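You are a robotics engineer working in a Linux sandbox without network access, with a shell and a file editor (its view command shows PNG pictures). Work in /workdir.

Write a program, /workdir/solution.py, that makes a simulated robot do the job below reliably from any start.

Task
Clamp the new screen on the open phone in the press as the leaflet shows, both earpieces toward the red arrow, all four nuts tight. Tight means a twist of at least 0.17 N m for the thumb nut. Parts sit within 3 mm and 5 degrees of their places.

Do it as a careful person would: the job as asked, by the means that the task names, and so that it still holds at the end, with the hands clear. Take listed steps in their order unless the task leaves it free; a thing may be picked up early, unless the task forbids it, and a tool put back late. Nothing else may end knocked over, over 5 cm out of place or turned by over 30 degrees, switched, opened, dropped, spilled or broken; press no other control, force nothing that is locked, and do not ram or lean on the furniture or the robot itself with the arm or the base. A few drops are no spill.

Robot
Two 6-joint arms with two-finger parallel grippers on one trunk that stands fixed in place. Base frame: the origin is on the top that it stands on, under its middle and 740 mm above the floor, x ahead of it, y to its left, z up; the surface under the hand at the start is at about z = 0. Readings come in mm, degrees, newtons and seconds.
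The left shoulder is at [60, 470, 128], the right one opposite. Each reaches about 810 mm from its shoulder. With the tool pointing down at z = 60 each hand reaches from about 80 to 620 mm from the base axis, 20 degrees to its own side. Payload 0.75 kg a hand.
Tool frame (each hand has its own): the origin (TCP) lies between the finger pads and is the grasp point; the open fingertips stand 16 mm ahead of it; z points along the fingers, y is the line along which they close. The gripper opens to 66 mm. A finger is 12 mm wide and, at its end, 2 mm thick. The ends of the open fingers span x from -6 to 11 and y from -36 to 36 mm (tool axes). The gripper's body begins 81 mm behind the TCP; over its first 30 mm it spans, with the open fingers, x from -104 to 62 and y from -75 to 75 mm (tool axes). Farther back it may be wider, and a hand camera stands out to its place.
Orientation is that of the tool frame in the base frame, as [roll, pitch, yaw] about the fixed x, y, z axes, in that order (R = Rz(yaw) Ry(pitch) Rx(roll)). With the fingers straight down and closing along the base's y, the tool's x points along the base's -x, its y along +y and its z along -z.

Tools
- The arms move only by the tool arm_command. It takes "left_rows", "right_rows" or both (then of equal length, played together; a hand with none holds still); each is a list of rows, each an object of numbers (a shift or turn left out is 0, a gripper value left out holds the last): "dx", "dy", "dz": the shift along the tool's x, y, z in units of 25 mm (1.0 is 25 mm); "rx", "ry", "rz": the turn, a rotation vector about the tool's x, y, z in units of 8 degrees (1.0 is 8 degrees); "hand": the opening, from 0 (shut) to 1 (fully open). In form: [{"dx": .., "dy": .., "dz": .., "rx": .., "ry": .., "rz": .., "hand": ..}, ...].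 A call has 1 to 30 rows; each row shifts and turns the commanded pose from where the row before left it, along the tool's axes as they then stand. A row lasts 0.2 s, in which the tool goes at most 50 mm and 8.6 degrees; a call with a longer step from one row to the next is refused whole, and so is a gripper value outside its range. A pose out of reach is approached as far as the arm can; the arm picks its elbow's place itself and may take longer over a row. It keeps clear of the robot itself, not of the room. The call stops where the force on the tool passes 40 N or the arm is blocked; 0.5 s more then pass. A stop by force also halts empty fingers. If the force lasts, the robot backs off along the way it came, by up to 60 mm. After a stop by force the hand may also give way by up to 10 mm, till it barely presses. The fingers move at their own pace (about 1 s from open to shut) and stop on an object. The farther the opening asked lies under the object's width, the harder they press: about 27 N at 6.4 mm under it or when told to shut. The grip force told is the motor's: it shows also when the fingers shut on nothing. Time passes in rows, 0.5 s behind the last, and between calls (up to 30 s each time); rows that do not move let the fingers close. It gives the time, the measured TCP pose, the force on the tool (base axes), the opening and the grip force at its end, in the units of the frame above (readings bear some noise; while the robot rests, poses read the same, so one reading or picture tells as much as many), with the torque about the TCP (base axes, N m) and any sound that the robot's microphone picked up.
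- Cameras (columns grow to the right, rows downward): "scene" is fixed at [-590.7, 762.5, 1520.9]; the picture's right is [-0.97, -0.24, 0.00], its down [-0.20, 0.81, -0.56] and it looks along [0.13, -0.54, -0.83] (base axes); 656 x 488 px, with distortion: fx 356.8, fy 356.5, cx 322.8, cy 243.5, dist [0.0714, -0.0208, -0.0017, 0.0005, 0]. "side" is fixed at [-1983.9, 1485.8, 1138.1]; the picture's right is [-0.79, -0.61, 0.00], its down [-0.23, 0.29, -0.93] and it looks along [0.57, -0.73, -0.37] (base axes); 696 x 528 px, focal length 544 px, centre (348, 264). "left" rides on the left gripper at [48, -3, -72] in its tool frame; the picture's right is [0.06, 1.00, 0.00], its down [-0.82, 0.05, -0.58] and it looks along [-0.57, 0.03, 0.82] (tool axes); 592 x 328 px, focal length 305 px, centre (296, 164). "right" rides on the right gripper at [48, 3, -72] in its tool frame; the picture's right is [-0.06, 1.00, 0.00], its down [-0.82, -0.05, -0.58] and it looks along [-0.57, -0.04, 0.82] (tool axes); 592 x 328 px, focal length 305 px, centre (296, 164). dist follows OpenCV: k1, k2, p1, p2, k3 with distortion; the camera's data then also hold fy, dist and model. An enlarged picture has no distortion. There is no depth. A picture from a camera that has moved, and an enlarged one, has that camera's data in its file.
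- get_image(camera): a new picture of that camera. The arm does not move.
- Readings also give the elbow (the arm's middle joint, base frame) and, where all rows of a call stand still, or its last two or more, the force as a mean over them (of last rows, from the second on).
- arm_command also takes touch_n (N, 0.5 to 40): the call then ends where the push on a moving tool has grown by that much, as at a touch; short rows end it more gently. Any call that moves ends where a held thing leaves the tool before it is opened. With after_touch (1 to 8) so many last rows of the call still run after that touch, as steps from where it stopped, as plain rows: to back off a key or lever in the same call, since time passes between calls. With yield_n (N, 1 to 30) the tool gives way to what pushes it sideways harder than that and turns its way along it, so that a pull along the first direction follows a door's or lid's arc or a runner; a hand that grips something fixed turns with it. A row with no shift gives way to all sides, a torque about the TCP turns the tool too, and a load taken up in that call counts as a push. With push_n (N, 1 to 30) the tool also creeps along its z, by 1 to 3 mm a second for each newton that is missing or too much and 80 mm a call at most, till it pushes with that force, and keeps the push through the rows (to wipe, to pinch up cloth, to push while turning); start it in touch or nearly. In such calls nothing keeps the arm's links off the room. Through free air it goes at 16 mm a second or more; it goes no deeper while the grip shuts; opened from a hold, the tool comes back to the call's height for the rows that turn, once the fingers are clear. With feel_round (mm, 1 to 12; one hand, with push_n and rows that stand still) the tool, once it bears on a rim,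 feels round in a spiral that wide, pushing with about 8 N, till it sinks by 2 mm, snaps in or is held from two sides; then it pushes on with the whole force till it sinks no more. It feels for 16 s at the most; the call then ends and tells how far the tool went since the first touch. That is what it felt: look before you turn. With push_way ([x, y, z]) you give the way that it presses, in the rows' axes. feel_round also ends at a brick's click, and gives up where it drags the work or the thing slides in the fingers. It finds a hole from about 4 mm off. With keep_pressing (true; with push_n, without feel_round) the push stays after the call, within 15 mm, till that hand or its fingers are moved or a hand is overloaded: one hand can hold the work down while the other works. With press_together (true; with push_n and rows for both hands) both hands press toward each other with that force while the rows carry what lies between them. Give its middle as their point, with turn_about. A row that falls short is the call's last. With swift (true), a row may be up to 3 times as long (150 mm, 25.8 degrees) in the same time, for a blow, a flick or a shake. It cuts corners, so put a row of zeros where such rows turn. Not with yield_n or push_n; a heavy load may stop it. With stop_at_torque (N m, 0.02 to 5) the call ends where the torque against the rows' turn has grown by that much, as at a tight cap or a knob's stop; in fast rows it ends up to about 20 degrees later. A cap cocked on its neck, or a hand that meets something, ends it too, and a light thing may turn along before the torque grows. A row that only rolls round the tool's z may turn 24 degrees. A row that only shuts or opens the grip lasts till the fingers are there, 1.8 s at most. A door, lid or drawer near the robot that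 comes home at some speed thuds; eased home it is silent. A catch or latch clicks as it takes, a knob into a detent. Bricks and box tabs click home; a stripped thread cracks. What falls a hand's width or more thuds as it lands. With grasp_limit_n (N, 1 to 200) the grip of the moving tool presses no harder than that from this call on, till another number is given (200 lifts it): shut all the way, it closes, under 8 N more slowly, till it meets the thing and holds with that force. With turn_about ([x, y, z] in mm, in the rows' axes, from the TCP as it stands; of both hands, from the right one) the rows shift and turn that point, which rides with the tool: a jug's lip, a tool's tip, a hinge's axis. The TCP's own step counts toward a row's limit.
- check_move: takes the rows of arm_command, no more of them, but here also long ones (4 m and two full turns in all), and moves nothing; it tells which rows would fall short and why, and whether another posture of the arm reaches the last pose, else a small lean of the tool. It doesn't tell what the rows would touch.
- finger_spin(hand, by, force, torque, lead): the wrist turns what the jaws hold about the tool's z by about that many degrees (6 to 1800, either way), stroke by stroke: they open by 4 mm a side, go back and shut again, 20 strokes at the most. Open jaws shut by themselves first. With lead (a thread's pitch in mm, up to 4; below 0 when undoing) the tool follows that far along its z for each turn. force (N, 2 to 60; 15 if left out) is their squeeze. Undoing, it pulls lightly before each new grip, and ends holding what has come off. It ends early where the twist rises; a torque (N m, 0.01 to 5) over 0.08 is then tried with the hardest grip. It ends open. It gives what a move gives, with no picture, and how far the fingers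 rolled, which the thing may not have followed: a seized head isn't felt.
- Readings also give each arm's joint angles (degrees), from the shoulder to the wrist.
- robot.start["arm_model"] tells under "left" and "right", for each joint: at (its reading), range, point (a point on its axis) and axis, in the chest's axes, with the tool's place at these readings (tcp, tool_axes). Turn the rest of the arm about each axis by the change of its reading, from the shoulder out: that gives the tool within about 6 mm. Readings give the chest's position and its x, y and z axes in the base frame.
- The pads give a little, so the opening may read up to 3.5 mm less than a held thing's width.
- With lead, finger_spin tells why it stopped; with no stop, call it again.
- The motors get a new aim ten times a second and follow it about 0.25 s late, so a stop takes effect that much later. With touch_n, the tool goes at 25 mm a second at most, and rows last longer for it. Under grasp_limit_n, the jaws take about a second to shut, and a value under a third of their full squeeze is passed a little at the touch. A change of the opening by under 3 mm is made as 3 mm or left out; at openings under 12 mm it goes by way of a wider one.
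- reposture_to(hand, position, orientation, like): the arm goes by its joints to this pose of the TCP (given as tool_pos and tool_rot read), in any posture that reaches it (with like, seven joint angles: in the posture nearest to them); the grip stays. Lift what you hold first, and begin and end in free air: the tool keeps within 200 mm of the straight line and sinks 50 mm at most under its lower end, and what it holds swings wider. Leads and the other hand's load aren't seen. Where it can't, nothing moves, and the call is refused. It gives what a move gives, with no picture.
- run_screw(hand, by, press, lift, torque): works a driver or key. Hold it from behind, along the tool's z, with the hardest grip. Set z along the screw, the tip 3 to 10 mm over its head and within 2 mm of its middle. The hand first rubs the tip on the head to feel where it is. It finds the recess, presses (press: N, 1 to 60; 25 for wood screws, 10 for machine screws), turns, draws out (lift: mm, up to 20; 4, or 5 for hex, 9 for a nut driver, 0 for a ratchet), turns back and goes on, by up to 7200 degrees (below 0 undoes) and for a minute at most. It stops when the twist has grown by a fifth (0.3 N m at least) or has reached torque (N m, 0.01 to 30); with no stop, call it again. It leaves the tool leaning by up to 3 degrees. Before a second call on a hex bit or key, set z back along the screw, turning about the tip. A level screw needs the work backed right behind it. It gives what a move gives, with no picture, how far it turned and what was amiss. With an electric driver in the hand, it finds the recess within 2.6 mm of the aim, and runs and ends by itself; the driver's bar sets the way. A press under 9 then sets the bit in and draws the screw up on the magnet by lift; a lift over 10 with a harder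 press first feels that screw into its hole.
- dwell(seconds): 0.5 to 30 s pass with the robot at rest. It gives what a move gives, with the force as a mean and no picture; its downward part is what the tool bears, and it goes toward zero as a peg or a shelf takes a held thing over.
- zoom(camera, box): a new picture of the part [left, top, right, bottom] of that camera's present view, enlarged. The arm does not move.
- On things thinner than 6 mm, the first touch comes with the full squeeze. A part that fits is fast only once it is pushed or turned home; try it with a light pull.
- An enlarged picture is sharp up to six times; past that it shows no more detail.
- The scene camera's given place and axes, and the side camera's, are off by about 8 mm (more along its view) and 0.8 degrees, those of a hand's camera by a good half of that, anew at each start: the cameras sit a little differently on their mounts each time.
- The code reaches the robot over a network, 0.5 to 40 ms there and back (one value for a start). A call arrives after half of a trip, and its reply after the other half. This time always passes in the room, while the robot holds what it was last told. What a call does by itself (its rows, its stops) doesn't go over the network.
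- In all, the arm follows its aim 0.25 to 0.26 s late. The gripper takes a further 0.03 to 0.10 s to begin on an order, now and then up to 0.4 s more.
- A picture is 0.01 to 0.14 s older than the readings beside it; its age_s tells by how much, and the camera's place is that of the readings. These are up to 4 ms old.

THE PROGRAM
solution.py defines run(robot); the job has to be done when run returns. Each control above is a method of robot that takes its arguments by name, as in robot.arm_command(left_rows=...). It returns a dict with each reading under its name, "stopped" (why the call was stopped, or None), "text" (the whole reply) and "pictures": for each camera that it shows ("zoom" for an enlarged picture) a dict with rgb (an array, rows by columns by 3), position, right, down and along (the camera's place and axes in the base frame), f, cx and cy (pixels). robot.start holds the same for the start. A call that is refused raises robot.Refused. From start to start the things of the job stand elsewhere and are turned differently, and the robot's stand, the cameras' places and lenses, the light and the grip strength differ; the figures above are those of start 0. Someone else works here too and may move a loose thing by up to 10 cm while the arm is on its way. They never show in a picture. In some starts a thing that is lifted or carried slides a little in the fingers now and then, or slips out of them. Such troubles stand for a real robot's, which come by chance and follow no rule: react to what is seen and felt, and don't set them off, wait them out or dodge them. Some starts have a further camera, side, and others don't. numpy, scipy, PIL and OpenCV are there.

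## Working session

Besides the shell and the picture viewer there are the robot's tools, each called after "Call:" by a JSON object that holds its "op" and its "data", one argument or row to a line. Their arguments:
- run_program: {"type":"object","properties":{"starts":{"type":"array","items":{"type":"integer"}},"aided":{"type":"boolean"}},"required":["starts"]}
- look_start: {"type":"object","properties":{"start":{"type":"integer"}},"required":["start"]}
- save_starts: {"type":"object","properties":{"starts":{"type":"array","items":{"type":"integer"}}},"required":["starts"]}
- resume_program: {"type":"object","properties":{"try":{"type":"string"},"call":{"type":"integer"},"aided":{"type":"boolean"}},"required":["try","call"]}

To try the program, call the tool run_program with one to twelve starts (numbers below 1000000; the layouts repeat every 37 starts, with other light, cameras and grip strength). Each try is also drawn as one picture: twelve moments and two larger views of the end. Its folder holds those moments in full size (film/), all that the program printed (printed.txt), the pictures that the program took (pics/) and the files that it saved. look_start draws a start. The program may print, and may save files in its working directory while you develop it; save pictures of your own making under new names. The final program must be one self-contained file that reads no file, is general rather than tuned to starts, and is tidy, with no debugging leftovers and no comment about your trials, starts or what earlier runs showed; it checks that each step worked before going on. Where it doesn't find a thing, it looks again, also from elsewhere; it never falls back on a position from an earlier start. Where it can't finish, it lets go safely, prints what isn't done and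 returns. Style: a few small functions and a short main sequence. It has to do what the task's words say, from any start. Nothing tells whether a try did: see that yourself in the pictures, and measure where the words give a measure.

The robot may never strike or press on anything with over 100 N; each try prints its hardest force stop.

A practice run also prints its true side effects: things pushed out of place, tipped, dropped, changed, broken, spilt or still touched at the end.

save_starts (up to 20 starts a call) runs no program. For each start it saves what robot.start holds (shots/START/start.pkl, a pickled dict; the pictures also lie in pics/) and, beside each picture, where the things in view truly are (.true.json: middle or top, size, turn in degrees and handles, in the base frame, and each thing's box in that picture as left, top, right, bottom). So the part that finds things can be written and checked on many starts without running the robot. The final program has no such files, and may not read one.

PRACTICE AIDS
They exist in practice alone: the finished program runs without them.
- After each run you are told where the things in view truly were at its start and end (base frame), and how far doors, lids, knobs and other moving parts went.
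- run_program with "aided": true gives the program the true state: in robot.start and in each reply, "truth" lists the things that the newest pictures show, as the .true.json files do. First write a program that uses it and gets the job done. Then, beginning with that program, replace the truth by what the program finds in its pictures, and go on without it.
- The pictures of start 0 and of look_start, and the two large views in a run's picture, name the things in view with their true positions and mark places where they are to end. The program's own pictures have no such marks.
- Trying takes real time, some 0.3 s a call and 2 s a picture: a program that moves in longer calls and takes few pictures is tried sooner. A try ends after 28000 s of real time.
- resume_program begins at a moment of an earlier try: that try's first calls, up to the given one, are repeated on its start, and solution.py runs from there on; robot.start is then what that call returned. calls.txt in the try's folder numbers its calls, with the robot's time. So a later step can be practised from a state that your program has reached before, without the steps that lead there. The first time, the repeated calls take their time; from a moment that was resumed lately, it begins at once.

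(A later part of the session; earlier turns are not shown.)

```bash
cd /workdir/dev; wc -l src/*.py *.py; cat build.sh; cat src/10_geometry.py src/11_debug.py src/15_shapes.py src/16_parts.py
```

```text
  112 src/10_geometry.py
    7 src/11_debug.py
   70 src/15_shapes.py
   50 src/16_parts.py
  130 src/20_edges.py
  159 src/30_arm.py
   82 src/40_calibrate.py
   74 src/50_world.py
  107 src/60_bench.py
   16 a1.py
   18 a10.py
   13 a11.py
   35 a12.py
   24 a13.py
   10 a14.py
   28 a15.py
   17 a16.py
    6 a17.py
   36 a2.py
   79 a3.py
   12 a4.py
   39 a5.py
   19 a6.py
   39 a7.py
   54 a8.py
   26 a9.py
   11 b1.py
   20 b10.py
    7 b11.py
   25 b12.py
   12 b2.py
   17 b3.py
   14 b4.py
   28 b5.py
   11 b6.py
   19 b7.py
    9 b8.py
    6 b9.py
   22 e1.py
   24 e2.py
   43 e3.py
   18 e4.py
  105 e5.py
   21 e6.py
   32 kin.py
   30 lib.py
   52 mock.py
   14 pl.py
   46 v0.py
   34 x0.py
 1882 total
#!/bin/bash
# usage: build.sh [experiment.py]
cd /workdir/dev; cat src/*.py $1 > ../solution.py; python3 -m py_compile ../solution.py && wc -l ../solution.py
"""Clamp a new screen on an open phone in the screen press.

Units are mm and degrees; a pose is a 4 x 4 matrix.  The pose of a thing is
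that of the middle of its top face, with x along its length and z up.
"""
import itertools

import cv2
import numpy as np
from scipy.ndimage import gaussian_filter1d
from scipy.optimize import least_squares
from scipy.spatial.transform import Rotation

inv = np.linalg.inv
norm = np.linalg.norm


class Trouble(Exception):
    """A step did not work out."""


# ---------------------------------------------------------------- geometry

def pose(xyz=(0, 0, 0), turn=(0, 0, 0)):
    """The pose with this position and this rotation vector."""
    result = np.eye(4)
    result[:3, :3] = cv2.Rodrigues(np.radians(np.asarray(turn, float)))[0]
    result[:3, 3] = xyz
    return result


def flat(x=0, y=0, z=0, yaw=0):
    return pose((x, y, z), (0, 0, yaw))


def twist(frame):
    """Position and rotation vector of a pose, as six numbers."""
    return np.r_[frame[:3, 3], Rotation.from_matrix(frame[:3, :3]).as_rotvec(degrees=True)]


def apply(frame, points):
    return points @ frame[:3, :3].T + frame[:3, 3]


def raised(frame, height):
    return flat(z=height) @ frame


def yaw_of(frame):
    return np.degrees(np.arctan2(frame[1, 0], frame[0, 0]))


def lean_of(frame):
    return np.degrees(np.arccos(np.clip(frame[2, 2], -1, 1)))


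def apart(a, b):
    """Horizontal distance between two poses."""
    return norm(a[:2, 3] - b[:2, 3])


def unit(vectors):
    return vectors / (norm(vectors, axis=-1, keepdims=True) + 1e-12)


def about(axis, degrees):
    """Rotation matrices about one coordinate axis, for any array of angles."""
    angle = np.radians(degrees)
    i, j = (axis + 1) % 3, (axis + 2) % 3
    result = np.zeros(np.shape(angle) + (3, 3))
    result[..., axis, axis] = 1
    result[..., i, i] = result[..., j, j] = np.cos(angle)
    result[..., j, i] = np.sin(angle)
    result[..., i, j] = -np.sin(angle)
    return result


class Linkage:
    """Forward and inverse kinematics of one arm; both take arrays of cases."""

    def __init__(self, model, chest):
        shoulder, elbow, wrist = np.array(model['point'])[[1, 3, 5]]
        rise = elbow - shoulder
        self.shoulder = shoulder + chest
        self.upper, self.fore, self.hand = norm(rise), norm(wrist - elbow), norm(model['tcp'] - wrist)
        ahead = rise[:2] @ unit((wrist - shoulder)[:2])
        self.crank = np.degrees(np.arctan2(ahead, rise[2])) - model['at'][1]
        self.limits = np.delete(model['range'], 2, 0).T

    def forward(self, q):
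        waist = about(2, q[..., 0])
        upper = waist @ about(1, q[..., 1] + self.crank)
        fore = waist @ about(1, q[..., 1] + q[..., 2] - 90)
        tool = fore @ about(0, q[..., 3]) @ about(1, q[..., 4]) @ about(0, q[..., 5]) @ about(1, 90)
        result = np.zeros(q.shape[:-1] + (4, 4))
        result[..., :3, :3], result[..., 3, 3] = tool, 1
        result[..., :3, 3] = (self.shoulder + self.upper * upper[..., 2]
                              + self.fore * fore[..., 0] + self.hand * tool[..., 2])
        return result

    def inverse(self, tool):
        x, y, z = np.moveaxis(tool[..., :3, 3] - self.hand * tool[..., :3, 2] - self.shoulder, -1, 0)
        cosine = (x * x + y * y + z * z - self.upper ** 2 - self.fore ** 2) / (2 * self.upper * self.fore)
        bend = np.arccos(np.clip(cosine, -1, 1))
        slope = (np.arctan2(np.hypot(x, y), z)
                 - np.arctan2(self.fore * np.sin(bend), self.upper + self.fore * np.cos(bend)))
        waist = np.arctan2(y, x)
        fore = about(2, np.degrees(waist)) @ about(1, np.degrees(slope + bend) - 90)
        m = fore.swapaxes(-1, -2) @ tool[..., :3, :3] @ about(1, -90)
        q = np.stack([waist, slope, bend, np.arctan2(m[..., 1, 0], -m[..., 2, 0]),
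                      np.arccos(np.clip(m[..., 0, 0], -1, 1)), np.arctan2(m[..., 0, 1], m[..., 0, 2])], -1)
        return np.degrees(q) + [0, -self.crank, self.crank, 0, 0, 0]


import pickle, time
_OUT = []
def log(*a):
    if not _OUT: _OUT.append(open('out.txt', 'w')); np.set_printoptions(precision=2, suppress=True, linewidth=220)
    print(*a, file=_OUT[0], flush=True)


# ---------------------------------------------------------------- what the things look like
# A shape takes the eye's place in the thing's frame and gives the edges that show from there:
# rows of point, tangent, outward direction and colour step from inside to outside (zero: any).

GAMMA, FAINTEST_EDGE, EDGE_NOISE = 2.4, 2.5, .8
ANY, DARK = np.zeros(3), np.ones(3) / 3
RED, GREEN, BLUE, YELLOW = np.array([[-1, .5, .5], [.5, -1, .5], [.7, 0, -.7], [-.5, -.5, 1]])
UP = np.array([0, 0, 1.])

PRESS_TOP, STUD_HEIGHT = 18, 52.4
HOLES = [(y, x) for y in (66.8, -66.8) for x in (14.5, -14.5)]
STUDS = [(y, x) for y in (38.3, -38.3) for x in (32.8, -32.8)]
SCREWS = [(y, x) for y in (90, -90) for x in (50, -50)]
ARROW = np.array([[80, -16, 1.5], [96, 0, 1.5], [80, 16, 1.5]])
FINGER_HULL = np.array([[x, y, z] for z, xs, ys in ((16, (-6, 6), (0, 2)), (-45, (-31, 26), (0, 22)))
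                        for x in xs for y in ys], float)


def edges(points, tangents, outward, tint):
    return np.hstack(np.broadcast_arrays(points, tangents, outward, tint))


def line(a, b, count, outward=None, tint=ANY):
    a, b = np.array(a, float), np.array(b, float)
    points = a + (np.arange(count)[:, None] + 1) / (count + 1) * (b - a)
    return edges(points, unit(b - a), np.cross(unit(b - a), UP) if outward is None else outward, tint)


def arc(centre, radius, count, tint=ANY, start=0, sweep=360):
    turns = about(2, start + (np.arange(count) + .5) / count * sweep)
    return edges(centre + radius * turns[:, :, 0], turns[:, :, 1], turns[:, :, 0], tint)


def oblong(length, width, radius, pitch, tint=ANY):
    """A rectangle with round corners."""
    parts = []
    for quarter, (a, b) in enumerate([(length / 2, width / 2), (width / 2, length / 2)] * 2):
        turn = about(2, 90 * quarter)
        parts += [line(turn @ [a, radius - b, 0], turn @ [a, b - radius, 0], int(2 * (b - radius) / pitch), tint=tint),
                  arc(turn @ [a - radius, b - radius, 0], radius, int(radius / pitch + 1), tint, 90 * quarter, 90)]
    return np.vstack(parts)


def facing(rim, eye):
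    """Which edges of a top face have their side wall turned to the eye."""
    return ((eye - rim[:, :3]) * rim[:, 6:9]).sum(1) > 0


def lowered(rim, depth):
    return rim - np.eye(12)[2] * depth


PRESS_RIM = oblong(200, 120, 6.5, 4, DARK)
PRESS_MARKS = np.vstack([arc((*at, 0), 5.6, 14, DARK) for at in HOLES]
                        + [arc((*at, 1.1), 2.7, 8, -DARK) for at in SCREWS]
                        + [line(ARROW[i - 1], ARROW[i], 8, tint=RED) for i in range(3)])


def press_shape(eye):
    return np.vstack([PRESS_RIM[~facing(PRESS_RIM, eye)], PRESS_MARKS])


def finger_shape(opening):
    one = np.vstack([line((17.1, 12.2, -20), (9.7, -.4, 14), 14, [1, 0, 0], DARK),
                     line((7.5, 0, 16.4), (-1.8, 0, 16.4), 10, [0, -1, 0], DARK),
                     line((-1.8, 0, 16.4), (-9.8, 0, -30), 20, [0, -1, 0], DARK)]) + np.eye(12)[1] * opening / 2
    both = np.vstack([one, one * np.r_[[1, -1, 1] * 3, 1, 1, 1]])
    return lambda eye: both


def prism(rim, height):
    """The outline of a convex prism under a rim."""
    up = np.eye(12)[8]
    return lambda eye: np.vstack([rim[facing(rim, eye) != (eye[2] > 0)] + up,
                                  lowered(rim[facing(rim, eye) != (eye[2] < -height)], height) - up])


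def flanks(eye, radius, top, bottom, count, tint):
    """The two lines along which a cylinder's wall turns out of sight."""
    angle = np.degrees(np.arctan2(eye[1], eye[0]) + np.arccos(min(radius / norm(eye[:2]), 1)) * np.array([1, -1]))
    return np.vstack([line(radius * out + top * UP, radius * out + bottom * UP, count, out, tint)
                      for out in about(2, angle)[:, :, 0]])


def slab_shape(height, tint, size=(122, 58, 8)):
    return prism(oblong(*size, 3, tint), height)


def bar_shape(g=(90, 18, 2, 32.8, 3.6)):
    body = prism(oblong(*g[:3], 2, YELLOW), 10)
    holes = np.vstack([arc((x, 0, 0), g[4], 14, DARK) for x in (g[3], -g[3])])
    return lambda eye: np.vstack([body(eye), holes])


def nut_shape(g=(12.5, 9, 7, 3.2)):
    corners = g[0] * about(2, np.arange(12) * 30)[:, :, 0]
    head = prism(np.vstack([line(corners[i - 1], corners[i], 4, tint=DARK) for i in range(12)]), g[1])
    bore, collar = arc((0, 0, 0), g[3], 16), arc((0, 0, -14), g[2], 24)

    def shape(eye):
        parts = [head(eye)]
        slope = (eye[2] + 7) / norm(eye)
        if slope > .3:
            parts.append(bore)
        if slope < -.3:
            parts += [collar, lowered(bore, 14)]
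        if abs(slope) < .6:
            parts += [flanks(eye, g[0] - .2, 0, -g[1], 6, DARK), flanks(eye, g[2], -g[1] - 2, -14, 3, ANY)]
        if abs(slope) <= .3:
            parts.append(collar[facing(collar, eye) != (slope < 0)])
        return np.vstack(parts)
    return shape


def pin_shape(length, g=(5, 3.6, 2)):
    body = prism(arc((0, 0, 0), g[0], 24), length - g[2])
    return lambda eye: np.vstack([lowered(body(eye + g[2] * UP), g[2]), arc((0, 0, 0), g[1], 16),
                                  flanks(eye, g[0], -g[2], -length, 14, ANY)])
```

```bash
cd /workdir/dev; cat src/20_edges.py src/30_arm.py
```

```text
# ---------------------------------------------------------------- fitting shapes to pictures

class View:
    """A picture of a hand camera, with the readings that it was taken at."""

    def __init__(self, arm, picture):
        self.arm, self.q, self.opening = arm, arm.q, arm.opening
        self.rgb = picture['rgb'].astype(np.float32)
        self.f, self.centre = picture['f'], np.array([picture['cx'], picture['cy']])
        self.size = np.array(self.rgb.shape[1::-1])
        self.place()

    def place(self):
        """Set the camera's pose by the arm's present calibration, and mask the fingers."""
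        self.tool = self.arm.tool_at(self.q)
        self.pose = self.tool @ self.arm.mount
        self.free = np.ones(self.rgb.shape[:2], np.uint8)
        for side in (1, -1):
            self.hide(apply(self.tool, (FINGER_HULL + [0, self.opening / 2, 0]) * [1, side, 1]))

    def hide(self, corners):
        hull = cv2.convexHull(self.project(corners).round().astype(np.int32))
        cv2.fillConvexPoly(self.free, hull, 0)
        cv2.polylines(self.free, [hull], True, 0, 5)

    def project(self, points):
        local = (points - self.pose[:3, 3]) @ self.pose[:3, :3]
        return local[..., :2] / np.maximum(local[..., 2:], 5) * self.f + self.centre

    def shows(self, pixels):
        at = np.clip(pixels, 3, self.size - 4)
        return (at == pixels).all(-1) & (self.free[at[..., 1].astype(int), at[..., 0].astype(int)] > 0)


def sample(image, pixels):
    grid = (pixels - .5).astype(np.float32)
    return cv2.remap(image, grid[..., 0], grid[..., 1], cv2.INTER_LINEAR, borderMode=cv2.BORDER_REPLICATE)


def outline_in(view, shape, frame):
    """Where a shape's edges should show: points, pixels, outward normals and colour steps."""
    points, tangents, outward, tints = np.split(shape(apply(inv(frame), view.pose[:3, 3])), 4, 1)
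    pixels, ahead, outside = (view.project(apply(frame, points + .1 * d)) for d in (0, tangents, outward))
    normals = unit(ahead - pixels)[:, ::-1] * [1, -1]
    normals *= np.sign(((outside - pixels) * normals).sum(1, keepdims=True))
    seen = view.shows(pixels)
    return points[seen], pixels[seen], normals[seen], tints[seen]


def edge_strength(view, pixels, normals, tints, reach):
    """Colour profiles across the expected edges, and how well each step in them matches."""
    steps = np.arange(-reach, reach + .01, .5)
    across = pixels[:, None] + steps[:, None] * normals[:, None]
    along = normals[:, None, ::-1] * [1, -1]
    profile = sum(sample(view.rgb, across + k * along) for k in (-1.2, 0, 1.2)) / 3
    slope = gaussian_filter1d(profile, 1.6, axis=1, order=1, mode='nearest') * 2
    signed = (slope * tints[:, None]).sum(2)
    strength = np.where(tints.any(1, keepdims=True), signed, norm(slope, axis=2) / 1.7)
    return steps, profile, slope, strength / np.sqrt(profile.mean(2) / 100 + .2)


def find_edges(view, pixels, normals, tints, reach):
    """For each expected edge: how far along its normal it lies, and whether one was found."""
    steps, profile, slope, strength = edge_strength(view, pixels, normals, tints, reach + 2)
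    peaks = (strength >= np.roll(strength, 1, 1)) & (strength >= np.roll(strength, -1, 1))
    best = (np.sqrt(np.maximum(strength, 0)) * peaks * np.exp(-(steps / reach) ** 2)).argmax(1)
    each = np.arange(len(best))
    light = ((profile / 255) ** GAMMA * slope[each, best][:, None]).sum(2)  # blur is even only in linear light
    rise = gaussian_filter1d(light, 1.6, axis=1, order=1, mode='nearest')
    top = np.where(abs(np.arange(len(steps)) - best[:, None]) <= 2, rise, -np.inf).argmax(1).clip(1, len(steps) - 2)
    a, b, c = (rise[each, top + k] for k in (-1, 0, 1))
    shift = steps[top] + .5 * np.clip(.5 * (a - c) / np.minimum(a - 2 * b + c, -1e-9), -1, 1)
    return shift, strength[each, best] > FAINTEST_EDGE


class Fit:
    """A shape's pose fitted to its edges in some views, starting from a guess.

    doubt is the guess's spread along and about the shape's own axes.
    """

    def __init__(self, shape, guess, views, doubt, reaches=(6, 4, 2.5, 2)):
        self.pose, self.match, self.count = guess, 0, 0
        prior = np.diag(1 / np.asarray(doubt, float) ** 2)
        self.information = prior
        for reach in reaches:
            rows = np.vstack([self.equations(shape, view, reach) for view in views])
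            if len(rows) < 12:
                return
            slopes, shifts, found = rows[:, :6], rows[:, 6], rows[:, 7]
            moved, step = twist(inv(guess) @ self.pose), np.zeros(6)
            for width in reach * np.array([.7, .5, .35, .25, .2]):
                weights = found / (1 + ((shifts - slopes @ step) / width) ** 2) ** 2 / (EDGE_NOISE * reach / 2) ** 2
                self.information = slopes.T @ (slopes * weights[:, None]) + prior
                step = np.linalg.solve(self.information, slopes.T @ (weights * shifts) - prior @ moved)
            self.pose = self.pose @ pose(step[:3], step[3:])
        self.count = (found * (abs(shifts - slopes @ step) < .9)).sum()
        self.match = self.count / len(rows)

    def equations(self, shape, view, reach):
        points, pixels, normals, tints = outline_in(view, shape, self.pose)
        if not len(points):
            return np.zeros((0, 8))
        nudged = [view.project(apply(self.pose @ pose(d[:3], d[3:]), points)) for d in np.eye(6) * .01]
        slopes = ((np.array(nudged) - pixels) * normals).sum(2).T * 100
        return np.c_[(slopes, *find_edges(view, pixels, normals, tints, reach))]

    def spread(self):
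        return np.sqrt(np.diag(inv(self.information)))


def best_shift(shape, guess, views, spans, steps):
    """The pose that lays a shape on the strongest edges, out of a grid around a guess."""
    axes = [np.arange(-span, span + 1e-6, step) for span, step in zip(spans, steps)]
    grid = np.stack(np.meshgrid(*axes), -1).reshape(-1, 6)
    score = np.zeros(len(grid))
    for view in views:
        points, pixels, normals, tints = outline_in(view, shape, guess)
        if len(points):
            nudged = [view.project(apply(guess @ pose(d[:3], d[3:]), points)) for d in np.eye(6) * .01]
            shifts = grid @ ((np.array(nudged) - pixels) * normals).sum(2) * 100
            reach = min(np.ceil(abs(shifts).max()) + 2, 60)
            strength = np.clip(edge_strength(view, pixels, normals, tints, reach)[3], 0, 4 * FAINTEST_EDGE)
            strength = gaussian_filter1d(strength, 2, axis=1)
            at = np.clip(2 * (shifts + reach) + .5, 0, 4 * reach).astype(int)
            score += strength[np.arange(len(points)), at].sum(1)
    best = grid[score.argmax()]
    return guess @ pose(best[:3], best[3:])


# ---------------------------------------------------------------- moving an arm

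DOWN = pose(turn=(0, 180, 0))
FULL_OPENING, STRAIGHTEST_ELBOW = 66, 27
RUN_UP = np.array([.35, 0, 0, .8, 0, 1])


def tool_pose(readings, side):
    turn = Rotation.from_euler('xyz', readings[side + '_tool_rot'], degrees=True)
    return pose(readings[side + '_tool_pos'], turn.as_rotvec(degrees=True))


def camera_pose(picture):
    turn = Rotation.from_matrix(np.transpose([picture['right'], picture['down'], picture['along']]))
    return pose(picture['position'], turn.as_rotvec(degrees=True))


class Arm:
    """One arm.  Poses are true ones; q (measured) and aim (commanded) are the motors' angles."""

    def __init__(self, robot, side):
        start = robot.start
        self.robot, self.side = robot, side
        self.links = Linkage(start['arm_model'][side], np.array(start['chest position']))
        self.stated_mount = inv(tool_pose(start, side)) @ camera_pose(start['pictures'][side])
        self.mount, self.offsets, self.shift = self.stated_mount, np.zeros(6), np.zeros(3)
        self.read(start)
        self.aim, self.aim_known = self.q, False
        self.lead = np.zeros(3)  # how far beside a place the tool has to aim to come down on it
        self.load = self.hold = None  # the thing in the hand, and its pose in the tool's frame

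    def read(self, reply):
        self.reply = reply
        self.q = self.links.inverse(tool_pose(reply, self.side))
        self.opening = reply[self.side + '_opening']

    def tool_at(self, q):
        return pose(self.shift) @ self.links.forward(q + self.offsets)

    def joints_for(self, tool):
        return self.links.inverse(pose(-self.shift) @ tool) - self.offsets

    @property
    def tool(self):
        return self.tool_at(self.q)

    def reaches(self, tool):
        q = self.joints_for(tool)
        low, high = self.links.limits
        straight = np.minimum(q[..., 2], q[..., 2] + self.offsets[2]) < STRAIGHTEST_ELBOW
        return ((q > low + 8) & (q < high - 8)).all(-1) & ~straight & (q[..., 4] > 15) & (abs(q[..., 3]) < 80)

    def aim_for(self, q, way):
        """The aim that brings the joints to q against their sag and friction, going this way."""
        lever = (2 * self.links.upper * np.sin(np.radians(q[1] + self.links.crank))
                 + 1.3 * self.links.fore * np.sin(np.radians(q[1] + q[2])))
        sag = np.array([0, -.1 - .00175 * lever, -.28, 0, -.1, .1])
        play = np.array([.14, .62 + .00085 * abs(lever), .5, .17, .22, .25])
        return q + sag + way * play

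    def sync(self):
        """Make the commanded pose known again.  Only in free air."""
        aim = self.aim_for(self.q, np.zeros(6))
        goal = self.links.forward(aim)
        turn = Rotation.from_matrix(goal[:3, :3]).as_euler('xyz', degrees=True)
        self.read(self.robot.reposture_to(hand=self.side, position=goal[:3, 3].tolist(), orientation=turn.tolist(),
                                          like=list(self.reply[self.side + '_joint angles'])))
        self.aim, self.aim_known = aim, True

    def send(self, aims, opening=None):
        """Play aims as rows, in as many as their steps need; False if the robot stopped."""
        fine = [self.aim]
        for aim in aims:
            step = twist(inv(self.links.forward(fine[-1])) @ self.links.forward(aim))
            fine += list(np.linspace(fine[-1], aim, 2 + int(max(norm(step[:3]) / 46, norm(step[3:]) / 8.2)))[1:])
        frames = self.links.forward(np.array(fine))
        steps = [twist(inv(a) @ b) / [25, 25, 25, 8, 8, 8] for a, b in zip(frames, frames[1:])]
        rows = [dict(zip(('dx', 'dy', 'dz', 'rx', 'ry', 'rz'), step.tolist())) for step in steps]
        if opening is not None:
            rows[0]['hand'] = float(np.clip(opening / FULL_OPENING, 0, 1))
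        for first in range(0, len(rows), 30):
            self.read(self.robot.arm_command(**{self.side + '_rows': rows[first:first + 30]}))
            if self.reply['stopped'] or 'short' in self.reply['text']:
                log('STOP', self.reply['text'])
                self.aim, self.aim_known = self.q, False
                return False
        self.aim = fine[-1]
        return True

    def follow(self, path, opening=None):
        """Take the joints through a list of angles."""
        aims, before, way = [], self.q, np.zeros(6)
        for q in path:
            way = np.where(abs(q - before) > .04, np.sign(q - before), way)
            aims.append(self.aim_for(q, way))
            before = q
        return self.send(aims, opening)

    def rest(self):
        """Let the arm come to rest where it is, with no joint on the point of slipping."""
        self.follow([self.q])

    def set_fingers(self, opening):
        self.read(self.robot.arm_command(**{self.side + '_rows': [dict(hand=min(opening / FULL_OPENING, 1))]}))

    def leaned(self, tool):
        """The pose, leaned outward as far as the arm needs to reach it."""
        axis = np.cross(unit((tool[:3, 3] - self.links.shoulder) * [1, 1, 0]), UP)
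        options = np.array([pose(turn=axis * lean) @ tool for lean in range(0, 31, 2)])
        options[:, :3, 3] = tool[:3, 3]
        return options[self.reaches(options).argmax()]

    def course(self, start, goal, pace=40):
        """The joints' angles from pose to pose, by pace mm a row, never lower than the straight way."""
        first, last = self.joints_for(start), self.joints_for(goal)
        count = 1 + int(max(norm(goal[:3, 3] - start[:3, 3]) / pace, abs(last - first).max() / 16))
        frames = self.tool_at(np.linspace(first, last, count + 1)[1:])
        line = np.linspace(start[:3, 3], goal[:3, 3], count + 1)[1:]
        if apart(start, goal) < 80:
            frames[:, :3, 3] = line
        else:
            frames[:, 2, 3] = np.maximum(frames[:, 2, 3], line[:, 2])
        return list(self.joints_for(frames))

    def glide(self, goal, pace=40, opening=None):
        return self.follow(self.course(self.tool, goal, pace), opening)

    def rise(self, height, pace=3):
        return self.glide(raised(self.tool, height), pace)

    def hover(self, goal, within, point=np.zeros(3)):
        """Come down on a pose until a point of the tool meets its place; the joints always run up from one side."""
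        for attempt in range(8):
            aim = pose(self.lead) @ goal
            top, low = self.joints_for(raised(aim, 6)), self.joints_for(aim)
            if not self.follow([top - RUN_UP, top - RUN_UP, *np.linspace(top, low, 4)]):
                return False
            miss = apply(goal, point) - apply(self.tool, point)
            self.lead = np.clip(self.lead + .7 * miss, -4, 4)
            log('   hover', miss, 'lead', self.lead, twist(inv(goal) @ self.tool)[3:])
            if norm(miss[:2]) < within * (1 + attempt / 6) and abs(miss[2]) < 1.5:
                return True
        return False

    def picture(self):
        self.rest()
        return View(self, self.robot.get_image(camera=self.side)['pictures'][self.side])

    def close_up(self, points):
        """An enlarged picture that shows these points."""
        self.rest()
        whole = View(self, self.robot.start['pictures'][self.side])
        pixels = np.clip(whole.project(points), 0, whole.size)
        half = whole.size / 2 * np.clip((np.ptp(pixels, axis=0) / whole.size).max(), 1 / 4, 1)
        middle = np.clip((pixels.min(0) + pixels.max(0)) / 2, half, whole.size - half)
        box = [int(round(edge)) for edge in np.r_[middle - half, middle + half]]
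        return View(self, self.robot.zoom(camera=self.side, box=box)['pictures']['zoom'])
```

```bash
cd /workdir/dev; cat src/40_calibrate.py src/50_world.py src/60_bench.py
```

```text
# ---------------------------------------------------------------- calibration

def sight(shape, guess, view, doubt, reaches):
    """A shape's pose as one view's camera sees it, and the weights for errors against that."""
    fit = Fit(shape, guess, [view], doubt, reaches)
    spread = inv(fit.information) + np.diag([.15, .15, .15, .04, .04, .04]) ** 2
    return fit, (view, inv(view.pose) @ fit.pose, np.linalg.cholesky(inv(spread)).T)


def sight_press(view, press, rough=False):
    """The sighting of the press in a view, or None."""
    doubt = (30, 30, 20, 5, 5, 5)
    if rough:
        press = best_shift(press_shape, press, [view], (24, 24, 0, 0, 0, 6), (3, 3, 1, 1, 1, 3))
    fit, sighting = sight(press_shape, press, view, doubt, (16, 11, 7, 4.5, 3, 2) if rough else (7, 4.5, 3, 2))
    return sighting if fit.match > .75 and fit.count > 70 else None


def sight_fingers(views):
    """The sighting of the open fingers, which stand still while the rest blurs in the views' mean."""
    first = views[0]
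    light = np.mean([(view.rgb / 255) ** GAMMA for view in views], 0)
    mean = View(first.arm, dict(rgb=light ** (1 / GAMMA) * 255, f=first.f, cx=first.centre[0], cy=first.centre[1]))
    mean.free[:] = 1
    shape = finger_shape(np.mean([view.opening for view in views]))
    guess = best_shift(shape, mean.tool, [mean], (15, 15, 14, 0, 0, 0), (1, 1, 2, 1, 1, 1))
    fit, sighting = sight(shape, guess, mean, (20, 20, 20, 1, 1, 1), (6, 4, 2.5, 2))
    return sighting if fit.match > .7 else None


def calibrate(press, sightings, fingers):
    """Fit the arms' joint offsets and camera mounts to their sightings; returns the press's pose."""
    arms = list(sightings)
    doubt = np.r_[30, 30, 10, [1.2, 1.2, 1.2, 4, 4, 4, 5, 5, 5, .5, .5, .5, 1, 1, 1] * len(arms)]

    def adopt(x):
        for arm, part in zip(arms, x[3:].reshape(-1, 15)):
            arm.offsets, arm.mount, arm.shift = part[:6], pose(part[6:9], part[9:12]) @ arm.stated_mount, part[12:]
        return flat(*press[:2, 3] + x[:2], PRESS_TOP, yaw_of(press) + x[2])

    def errors(x):
        at, result = adopt(x), [x / doubt]
        for arm in arms:
            views, seen, weights = zip(*sightings[arm])
            misses = inv(arm.tool_at(np.array([view.q for view in views])) @ arm.mount @ np.array(seen)) @ at
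            misses = np.c_[misses[:, :3, 3], Rotation.from_matrix(misses[:, :3, :3]).as_rotvec(degrees=True)]
            result.append((np.array(weights) @ misses[..., None]).ravel())
            if fingers.get(arm):
                result.append(fingers[arm][2] @ twist(inv(arm.mount @ fingers[arm][1])))
        return np.concatenate(result)

    best = least_squares(errors, np.zeros(len(doubt)), x_scale=doubt)
    best = least_squares(errors, best.x, x_scale=doubt, loss='soft_l1', f_scale=2)
    log('calibration', best.x, 'cost', best.cost, len(best.fun))
    return adopt(best.x)


def vantage(arm, point, yaw, pitch, roll, distance):
    """The tool's pose with a point at a distance from the camera, in the free middle of its picture."""
    tool = flat(yaw=yaw) @ DOWN @ pose(turn=(roll, pitch, 0))
    return pose(point - apply(tool @ arm.mount, distance * unit(np.array([0, -.2, 1])))) @ tool


def bearing(arm, point):
    x, y = point[:2] - arm.links.shoulder[:2]
    return np.degrees(np.arctan2(y, x))


def calibration_poses(arm, press, count=9):
    """Poses that look at the press, as unlike each other as the arm can reach."""
    point = press[:3, 3]
    cases = np.array(list(itertools.product(range(-120, 121, 20), (-20, 0, 20), (-18, 0, 18), (175, 230))))
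    poses = np.array([vantage(arm, point, bearing(arm, point) + yaw, *rest) for yaw, *rest in cases])
    x, y, z = poses[:, :3, 3].T
    good = arm.reaches(poses) & arm.reaches(raised(poses, 15)) & (z > 105) & (x < point[0] + 90) & (x > 165)
    cases, poses = cases[good] / [40, 20, 18, 70], poses[good]
    chosen = [norm(cases - [0, 0, 0, 2.5], axis=1).argmin()]
    while len(chosen) < count:
        chosen.append(norm(cases[:, None] - cases[chosen], axis=2).min(1).argmax())
    return poses[sorted(chosen)]


# ---------------------------------------------------------------- things and the room they take

class Kind:
    """A kind of thing: its size, its looks, and how it is gripped."""

    def __init__(self, name, size, radius, shape=None, turns=(0, 180), hold=0, bite=0):
        self.name, self.size, self.radius, self.shape = name, np.array(size, float), radius, shape
        self.turns = np.array([flat(yaw=turn) for turn in turns])  # the turns that leave it the same
        self.hold, self.bite = hold, bite  # depth of the grip's middle, and how far the fingertips go past it


ROUND = range(0, 360, 30)
PIN = Kind('guide pin', (10, 10, 44), 5, pin_shape(34), ROUND, 12, 10)
BED = Kind('bed', (122, 58, 8), 8, slab_shape(8, RED), hold=3, bite=3.8)
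PHONE = Kind('phone', (122, 58, 8), 8, slab_shape(8, BLUE), [0], 3, 3.8)
SCREEN = Kind('screen', (122, 58, 3), 8, slab_shape(3, -DARK), [0], 1.5, 3)
PAD = Kind('pad', (122, 58, 8), 8, slab_shape(8, GREEN), hold=3, bite=3.8)
PLATE = Kind('pressure plate', (122, 58, 8), 8, slab_shape(8, ANY), hold=3, bite=3.8)
BAR = Kind('clamp bar', (90, 18, 10), 2, bar_shape(), hold=4, bite=4.5)
NUT = Kind('thumb nut', (25, 25, 14), 12.5, nut_shape(), range(15, 360, 30), 4.5, 6.5)
PRESS = Kind('press', (200, 120, PRESS_TOP), 6.5, press_shape, [0])
STUD = Kind('stud', (6, 6, STUD_HEIGHT), 3)
RACK = Kind('rack', (150, 80, 14), 6)
TRAY = Kind('tray', (230, 220, 6), 6)
LEAFLET = Kind('leaflet', (420, 328, 10), 0)
TABLE = Kind('table', (4000, 4000, 100), 0)


class Thing:
    def __init__(self, kind, frame):
        self.kind, self.pose, self.seated = kind, frame, False

    def distance(self, points):
        """How far points are outside the thing (below zero: inside)."""
        half, radius = self.kind.size / 2, self.kind.radius
        beyond = abs(apply(inv(self.pose), points) + half * UP) - half + [radius, radius, 0]
        beside = norm(np.maximum(beyond[..., :2], 0), axis=-1) + np.minimum(beyond[..., :2].max(-1), 0) - radius
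        return np.hypot(np.maximum(beside, 0), np.maximum(beyond[..., 2], 0)) + np.minimum(np.maximum(beside, beyond[..., 2]), 0)

    def points(self, margin=0):
        """Points on and in the box around the thing."""
        half = self.kind.size / 2
        return apply(self.pose, lattice(-half - margin, half + margin, 9) - half * UP)


def lattice(low, high, pitch):
    axes = [np.linspace(a, b, 2 + int((b - a) / pitch)) for a, b in zip(low, high)]
    return np.stack(np.meshgrid(*axes), -1).reshape(-1, 3)


def post(x, y, radius, height):
    return Thing(Kind('post', (2 * radius, 2 * radius, height), radius), flat(x, y, height))


TIP, PAD_MIDDLE = 16.4, 1.5
FINGER_SECTIONS = np.array([[-81, -40, 35, 42], [-45, -24, 28, 24], [-20, -9, 18, 13], [TIP, -5, 9, 2.5]])  # z, x, x, thickness
FINGER = np.vstack([lattice((back, 0, z), (front, thickness, z), 6 if z > -40 else 16) for z in np.r_[TIP:-40:-5, -45:-82:-12]
                    for back, front, thickness in [[np.interp(z, *FINGER_SECTIONS[:, [0, k]].T) for k in (1, 2, 3)]]])
HAND = np.vstack([lattice((-108, -79, -111), (66, 79, -77), 18), lattice((32, -20, -77), (66, 20, -54), 18),
                  lattice((-45, -45, -240), (45, 45, -130), 30)])


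def hand_points(opening):
    finger = FINGER + [0, opening / 2, 0]
    return np.vstack([finger, finger * [1, -1, 1], HAND])


def clearance(points, obstacles):
    """The least distance of points from the obstacles, up to 20 mm."""
    middle = points.mean(0)
    near = norm(points - middle, axis=1).max() + 20
    return min([thing.distance(points).min() for thing in obstacles if thing.distance(middle) < near] + [20])


# ---------------------------------------------------------------- planning

CRUISE = 100  # nothing that travels hangs lower than this
PITCHES = (0, -8, 8, -16, 16, -24, 24, -32, 32, -45, 45, -55, 55)


def grip_of(kind, pitch, bite, shift=0):
    """The tool's pose in the frame of a thing that it grips."""
    middle = 0 if kind is NUT and not pitch else PAD_MIDDLE
    return flat(shift, 0, -kind.hold) @ DOWN @ pose(turn=(0, pitch, 0)) @ flat(-middle, 0, bite - TIP)


class Bench:
    """The arms and all that stands around them."""

    def __init__(self, robot):
        self.robot = robot
        self.arms = [Arm(robot, side) for side in ('right', 'left')]
        self.things, self.press = [], None
        self.fixtures = [Thing(TABLE, flat()), post(0, 0, 52, 50), post(0, 0, 36, 100), post(0, 0, 26, 600)]
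        for arm in self.arms:
            x, y, _ = arm.links.shoulder
            self.fixtures += [post(x, y, 112, 20), post(x, y, 80, 170)]
            arm.home = flat(x + 260, y, 230) @ DOWN

    def obstacles(self, but=None):
        return [thing for thing in self.fixtures + self.things if thing is not but and not any(thing is arm.load for arm in self.arms)]

    def strain(self, arm, tools):
        """How awkward poses are for an arm (infinite out of reach)."""
        q = arm.joints_for(tools)
        tilt = np.degrees(np.arccos(np.clip(-tools[..., 2, 2], -1, 1)))
        cost = tilt / 8 + abs(q[..., 5]) / 90 + np.maximum(50 - q[..., 2], 0) / 12
        return np.where(arm.reaches(tools), cost, np.inf)

    def best_pose(self, arm, tools, lift, opening, obstacles):
        """Cost and index of the best among poses that the hand comes down to from lift mm above."""
        costs = np.maximum(self.strain(arm, tools), self.strain(arm, raised(tools, lift)))
        points, best = hand_points(opening), (np.inf, 0)
        for index in np.argsort(costs):
            if costs[index] >= best[0]:
                break
            hand = apply(tools[index], points)
            if clearance(hand, obstacles) > .7:
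                best = min(best, (costs[index] + max(7 - clearance(hand + 6 * UP, obstacles), 0) / 2, index))
        return best

    def plan(self, thing, targets, lift, arms=None, pitches=PITCHES):
        """The best arm, grip, opening and target to carry a thing with, or None."""
        kind, best = thing.kind, (np.inf, None)
        obstacles, width = self.obstacles(thing), kind.size[1]
        turns = np.array([turn @ flat(yaw=yaw) for turn in kind.turns[:1 if len(kind.turns) < 3 else None] for yaw in (0, 180)][:None]) if len(kind.turns) < 3 else kind.turns
        shifts = (0, 12, -12) if kind.size[0] > 50 else (0,)
        for arm, pitch, shift, shallow, gap in itertools.product(arms or self.arms, pitches, shifts, (0, 1.5, 3, 5, 8, 11), (6, 3.5)):
            cost = abs(shift) / 5 + shallow / 3 + (6 - gap) / 3
            if cost + abs(pitch) / 8 >= best[0] or shallow > kind.bite + 1:
                continue
            opening = min(width + 2 * gap, FULL_OPENING)
            for grips in ([turns] if len(kind.turns) > 1 else turns[:, None]):
                grip = grip_of(kind, pitch, kind.bite - shallow, shift)
                take, i = self.best_pose(arm, thing.pose @ grips @ grip, 15, opening, obstacles)
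                if cost + take >= best[0]:
                    continue
                places = (targets[:, None] @ grips).reshape(-1, 4, 4)
                put, j = self.best_pose(arm, places @ grip, lift, width + 6, obstacles)
                if cost + take + put < best[0]:
                    best = cost + take + put, (arm, grips[i] @ grip, opening, places[j] @ inv(grips[i]))
        return best[1]

    # ------------------------------------------------------------ moving about

    def outline(self, arm, opening=None):
        """Points of the hand and its load, in the tool's frame."""
        points = hand_points(max(opening or 0, arm.opening))
        return np.vstack([points, Thing(arm.load.kind, arm.hold).points()]) if arm.load else points

    def travel(self, arm, goal, opening=None):
        """Go up, across and down to a pose; the other arm makes room first."""
        for other in self.arms:
            if other is not arm and apart(other.tool, other.home) > 30:
                self.cross(other, other.home)
        self.cross(arm, goal, opening)

    def cross(self, arm, goal, opening=None):
        points, tall = self.outline(arm, opening), [thing for thing in self.obstacles() if thing.points()[:, 2].max() > CRUISE - 10]
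        start, end = (arm.leaned(raised(tool, max(CRUISE - apply(tool, points)[:, 2].min(), 0))) for tool in (arm.tool, goal))
        if start[2, 3] > arm.tool[2, 3] + 3:
            arm.glide(start, 20)
        if not arm.aim_known:
            arm.sync()
        hubs = [pose(arm.links.shoulder * [1, .55, 0] + [190, 0, max(tool[2, 3], 160)] - tool[:3, 3]) @ tool for tool in (start, end)]
        courses = [sum((arm.course(a, b) for a, b in zip(stops, stops[1:])), [])
                   for stops in ([start, end], [start, hubs[0], end], [start, hubs[1], end], [start, *hubs, end])]
        rooms = [min(clearance(apply(arm.tool_at(q), points), tall) for q in course) for course in courses[:1]]
        if rooms[0] < 15:
            rooms += [min(clearance(apply(arm.tool_at(q), points), tall) for q in course) - 3 for course in courses[1:]]
            log('   rooms', np.array(rooms))
        if not (arm.follow(courses[np.argmax(rooms)], opening) and (end is goal or arm.glide(goal, 15))):
            raise Trouble('the %s arm was stopped on its way' % arm.side)

    def vantages(self, arm, point, distance=190):
        cases = itertools.product(range(-150, 151, 30), (0, -15, 15, -30), (0,))
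        tools = np.array([vantage(arm, point, bearing(arm, point) + yaw, pitch, roll, distance) for yaw, pitch, roll in cases])
        points, obstacles = self.outline(arm, FULL_OPENING), self.obstacles()
        return np.array([tool for tool in tools[arm.reaches(tools)] if clearance(apply(tool, points), obstacles) > 10])
```

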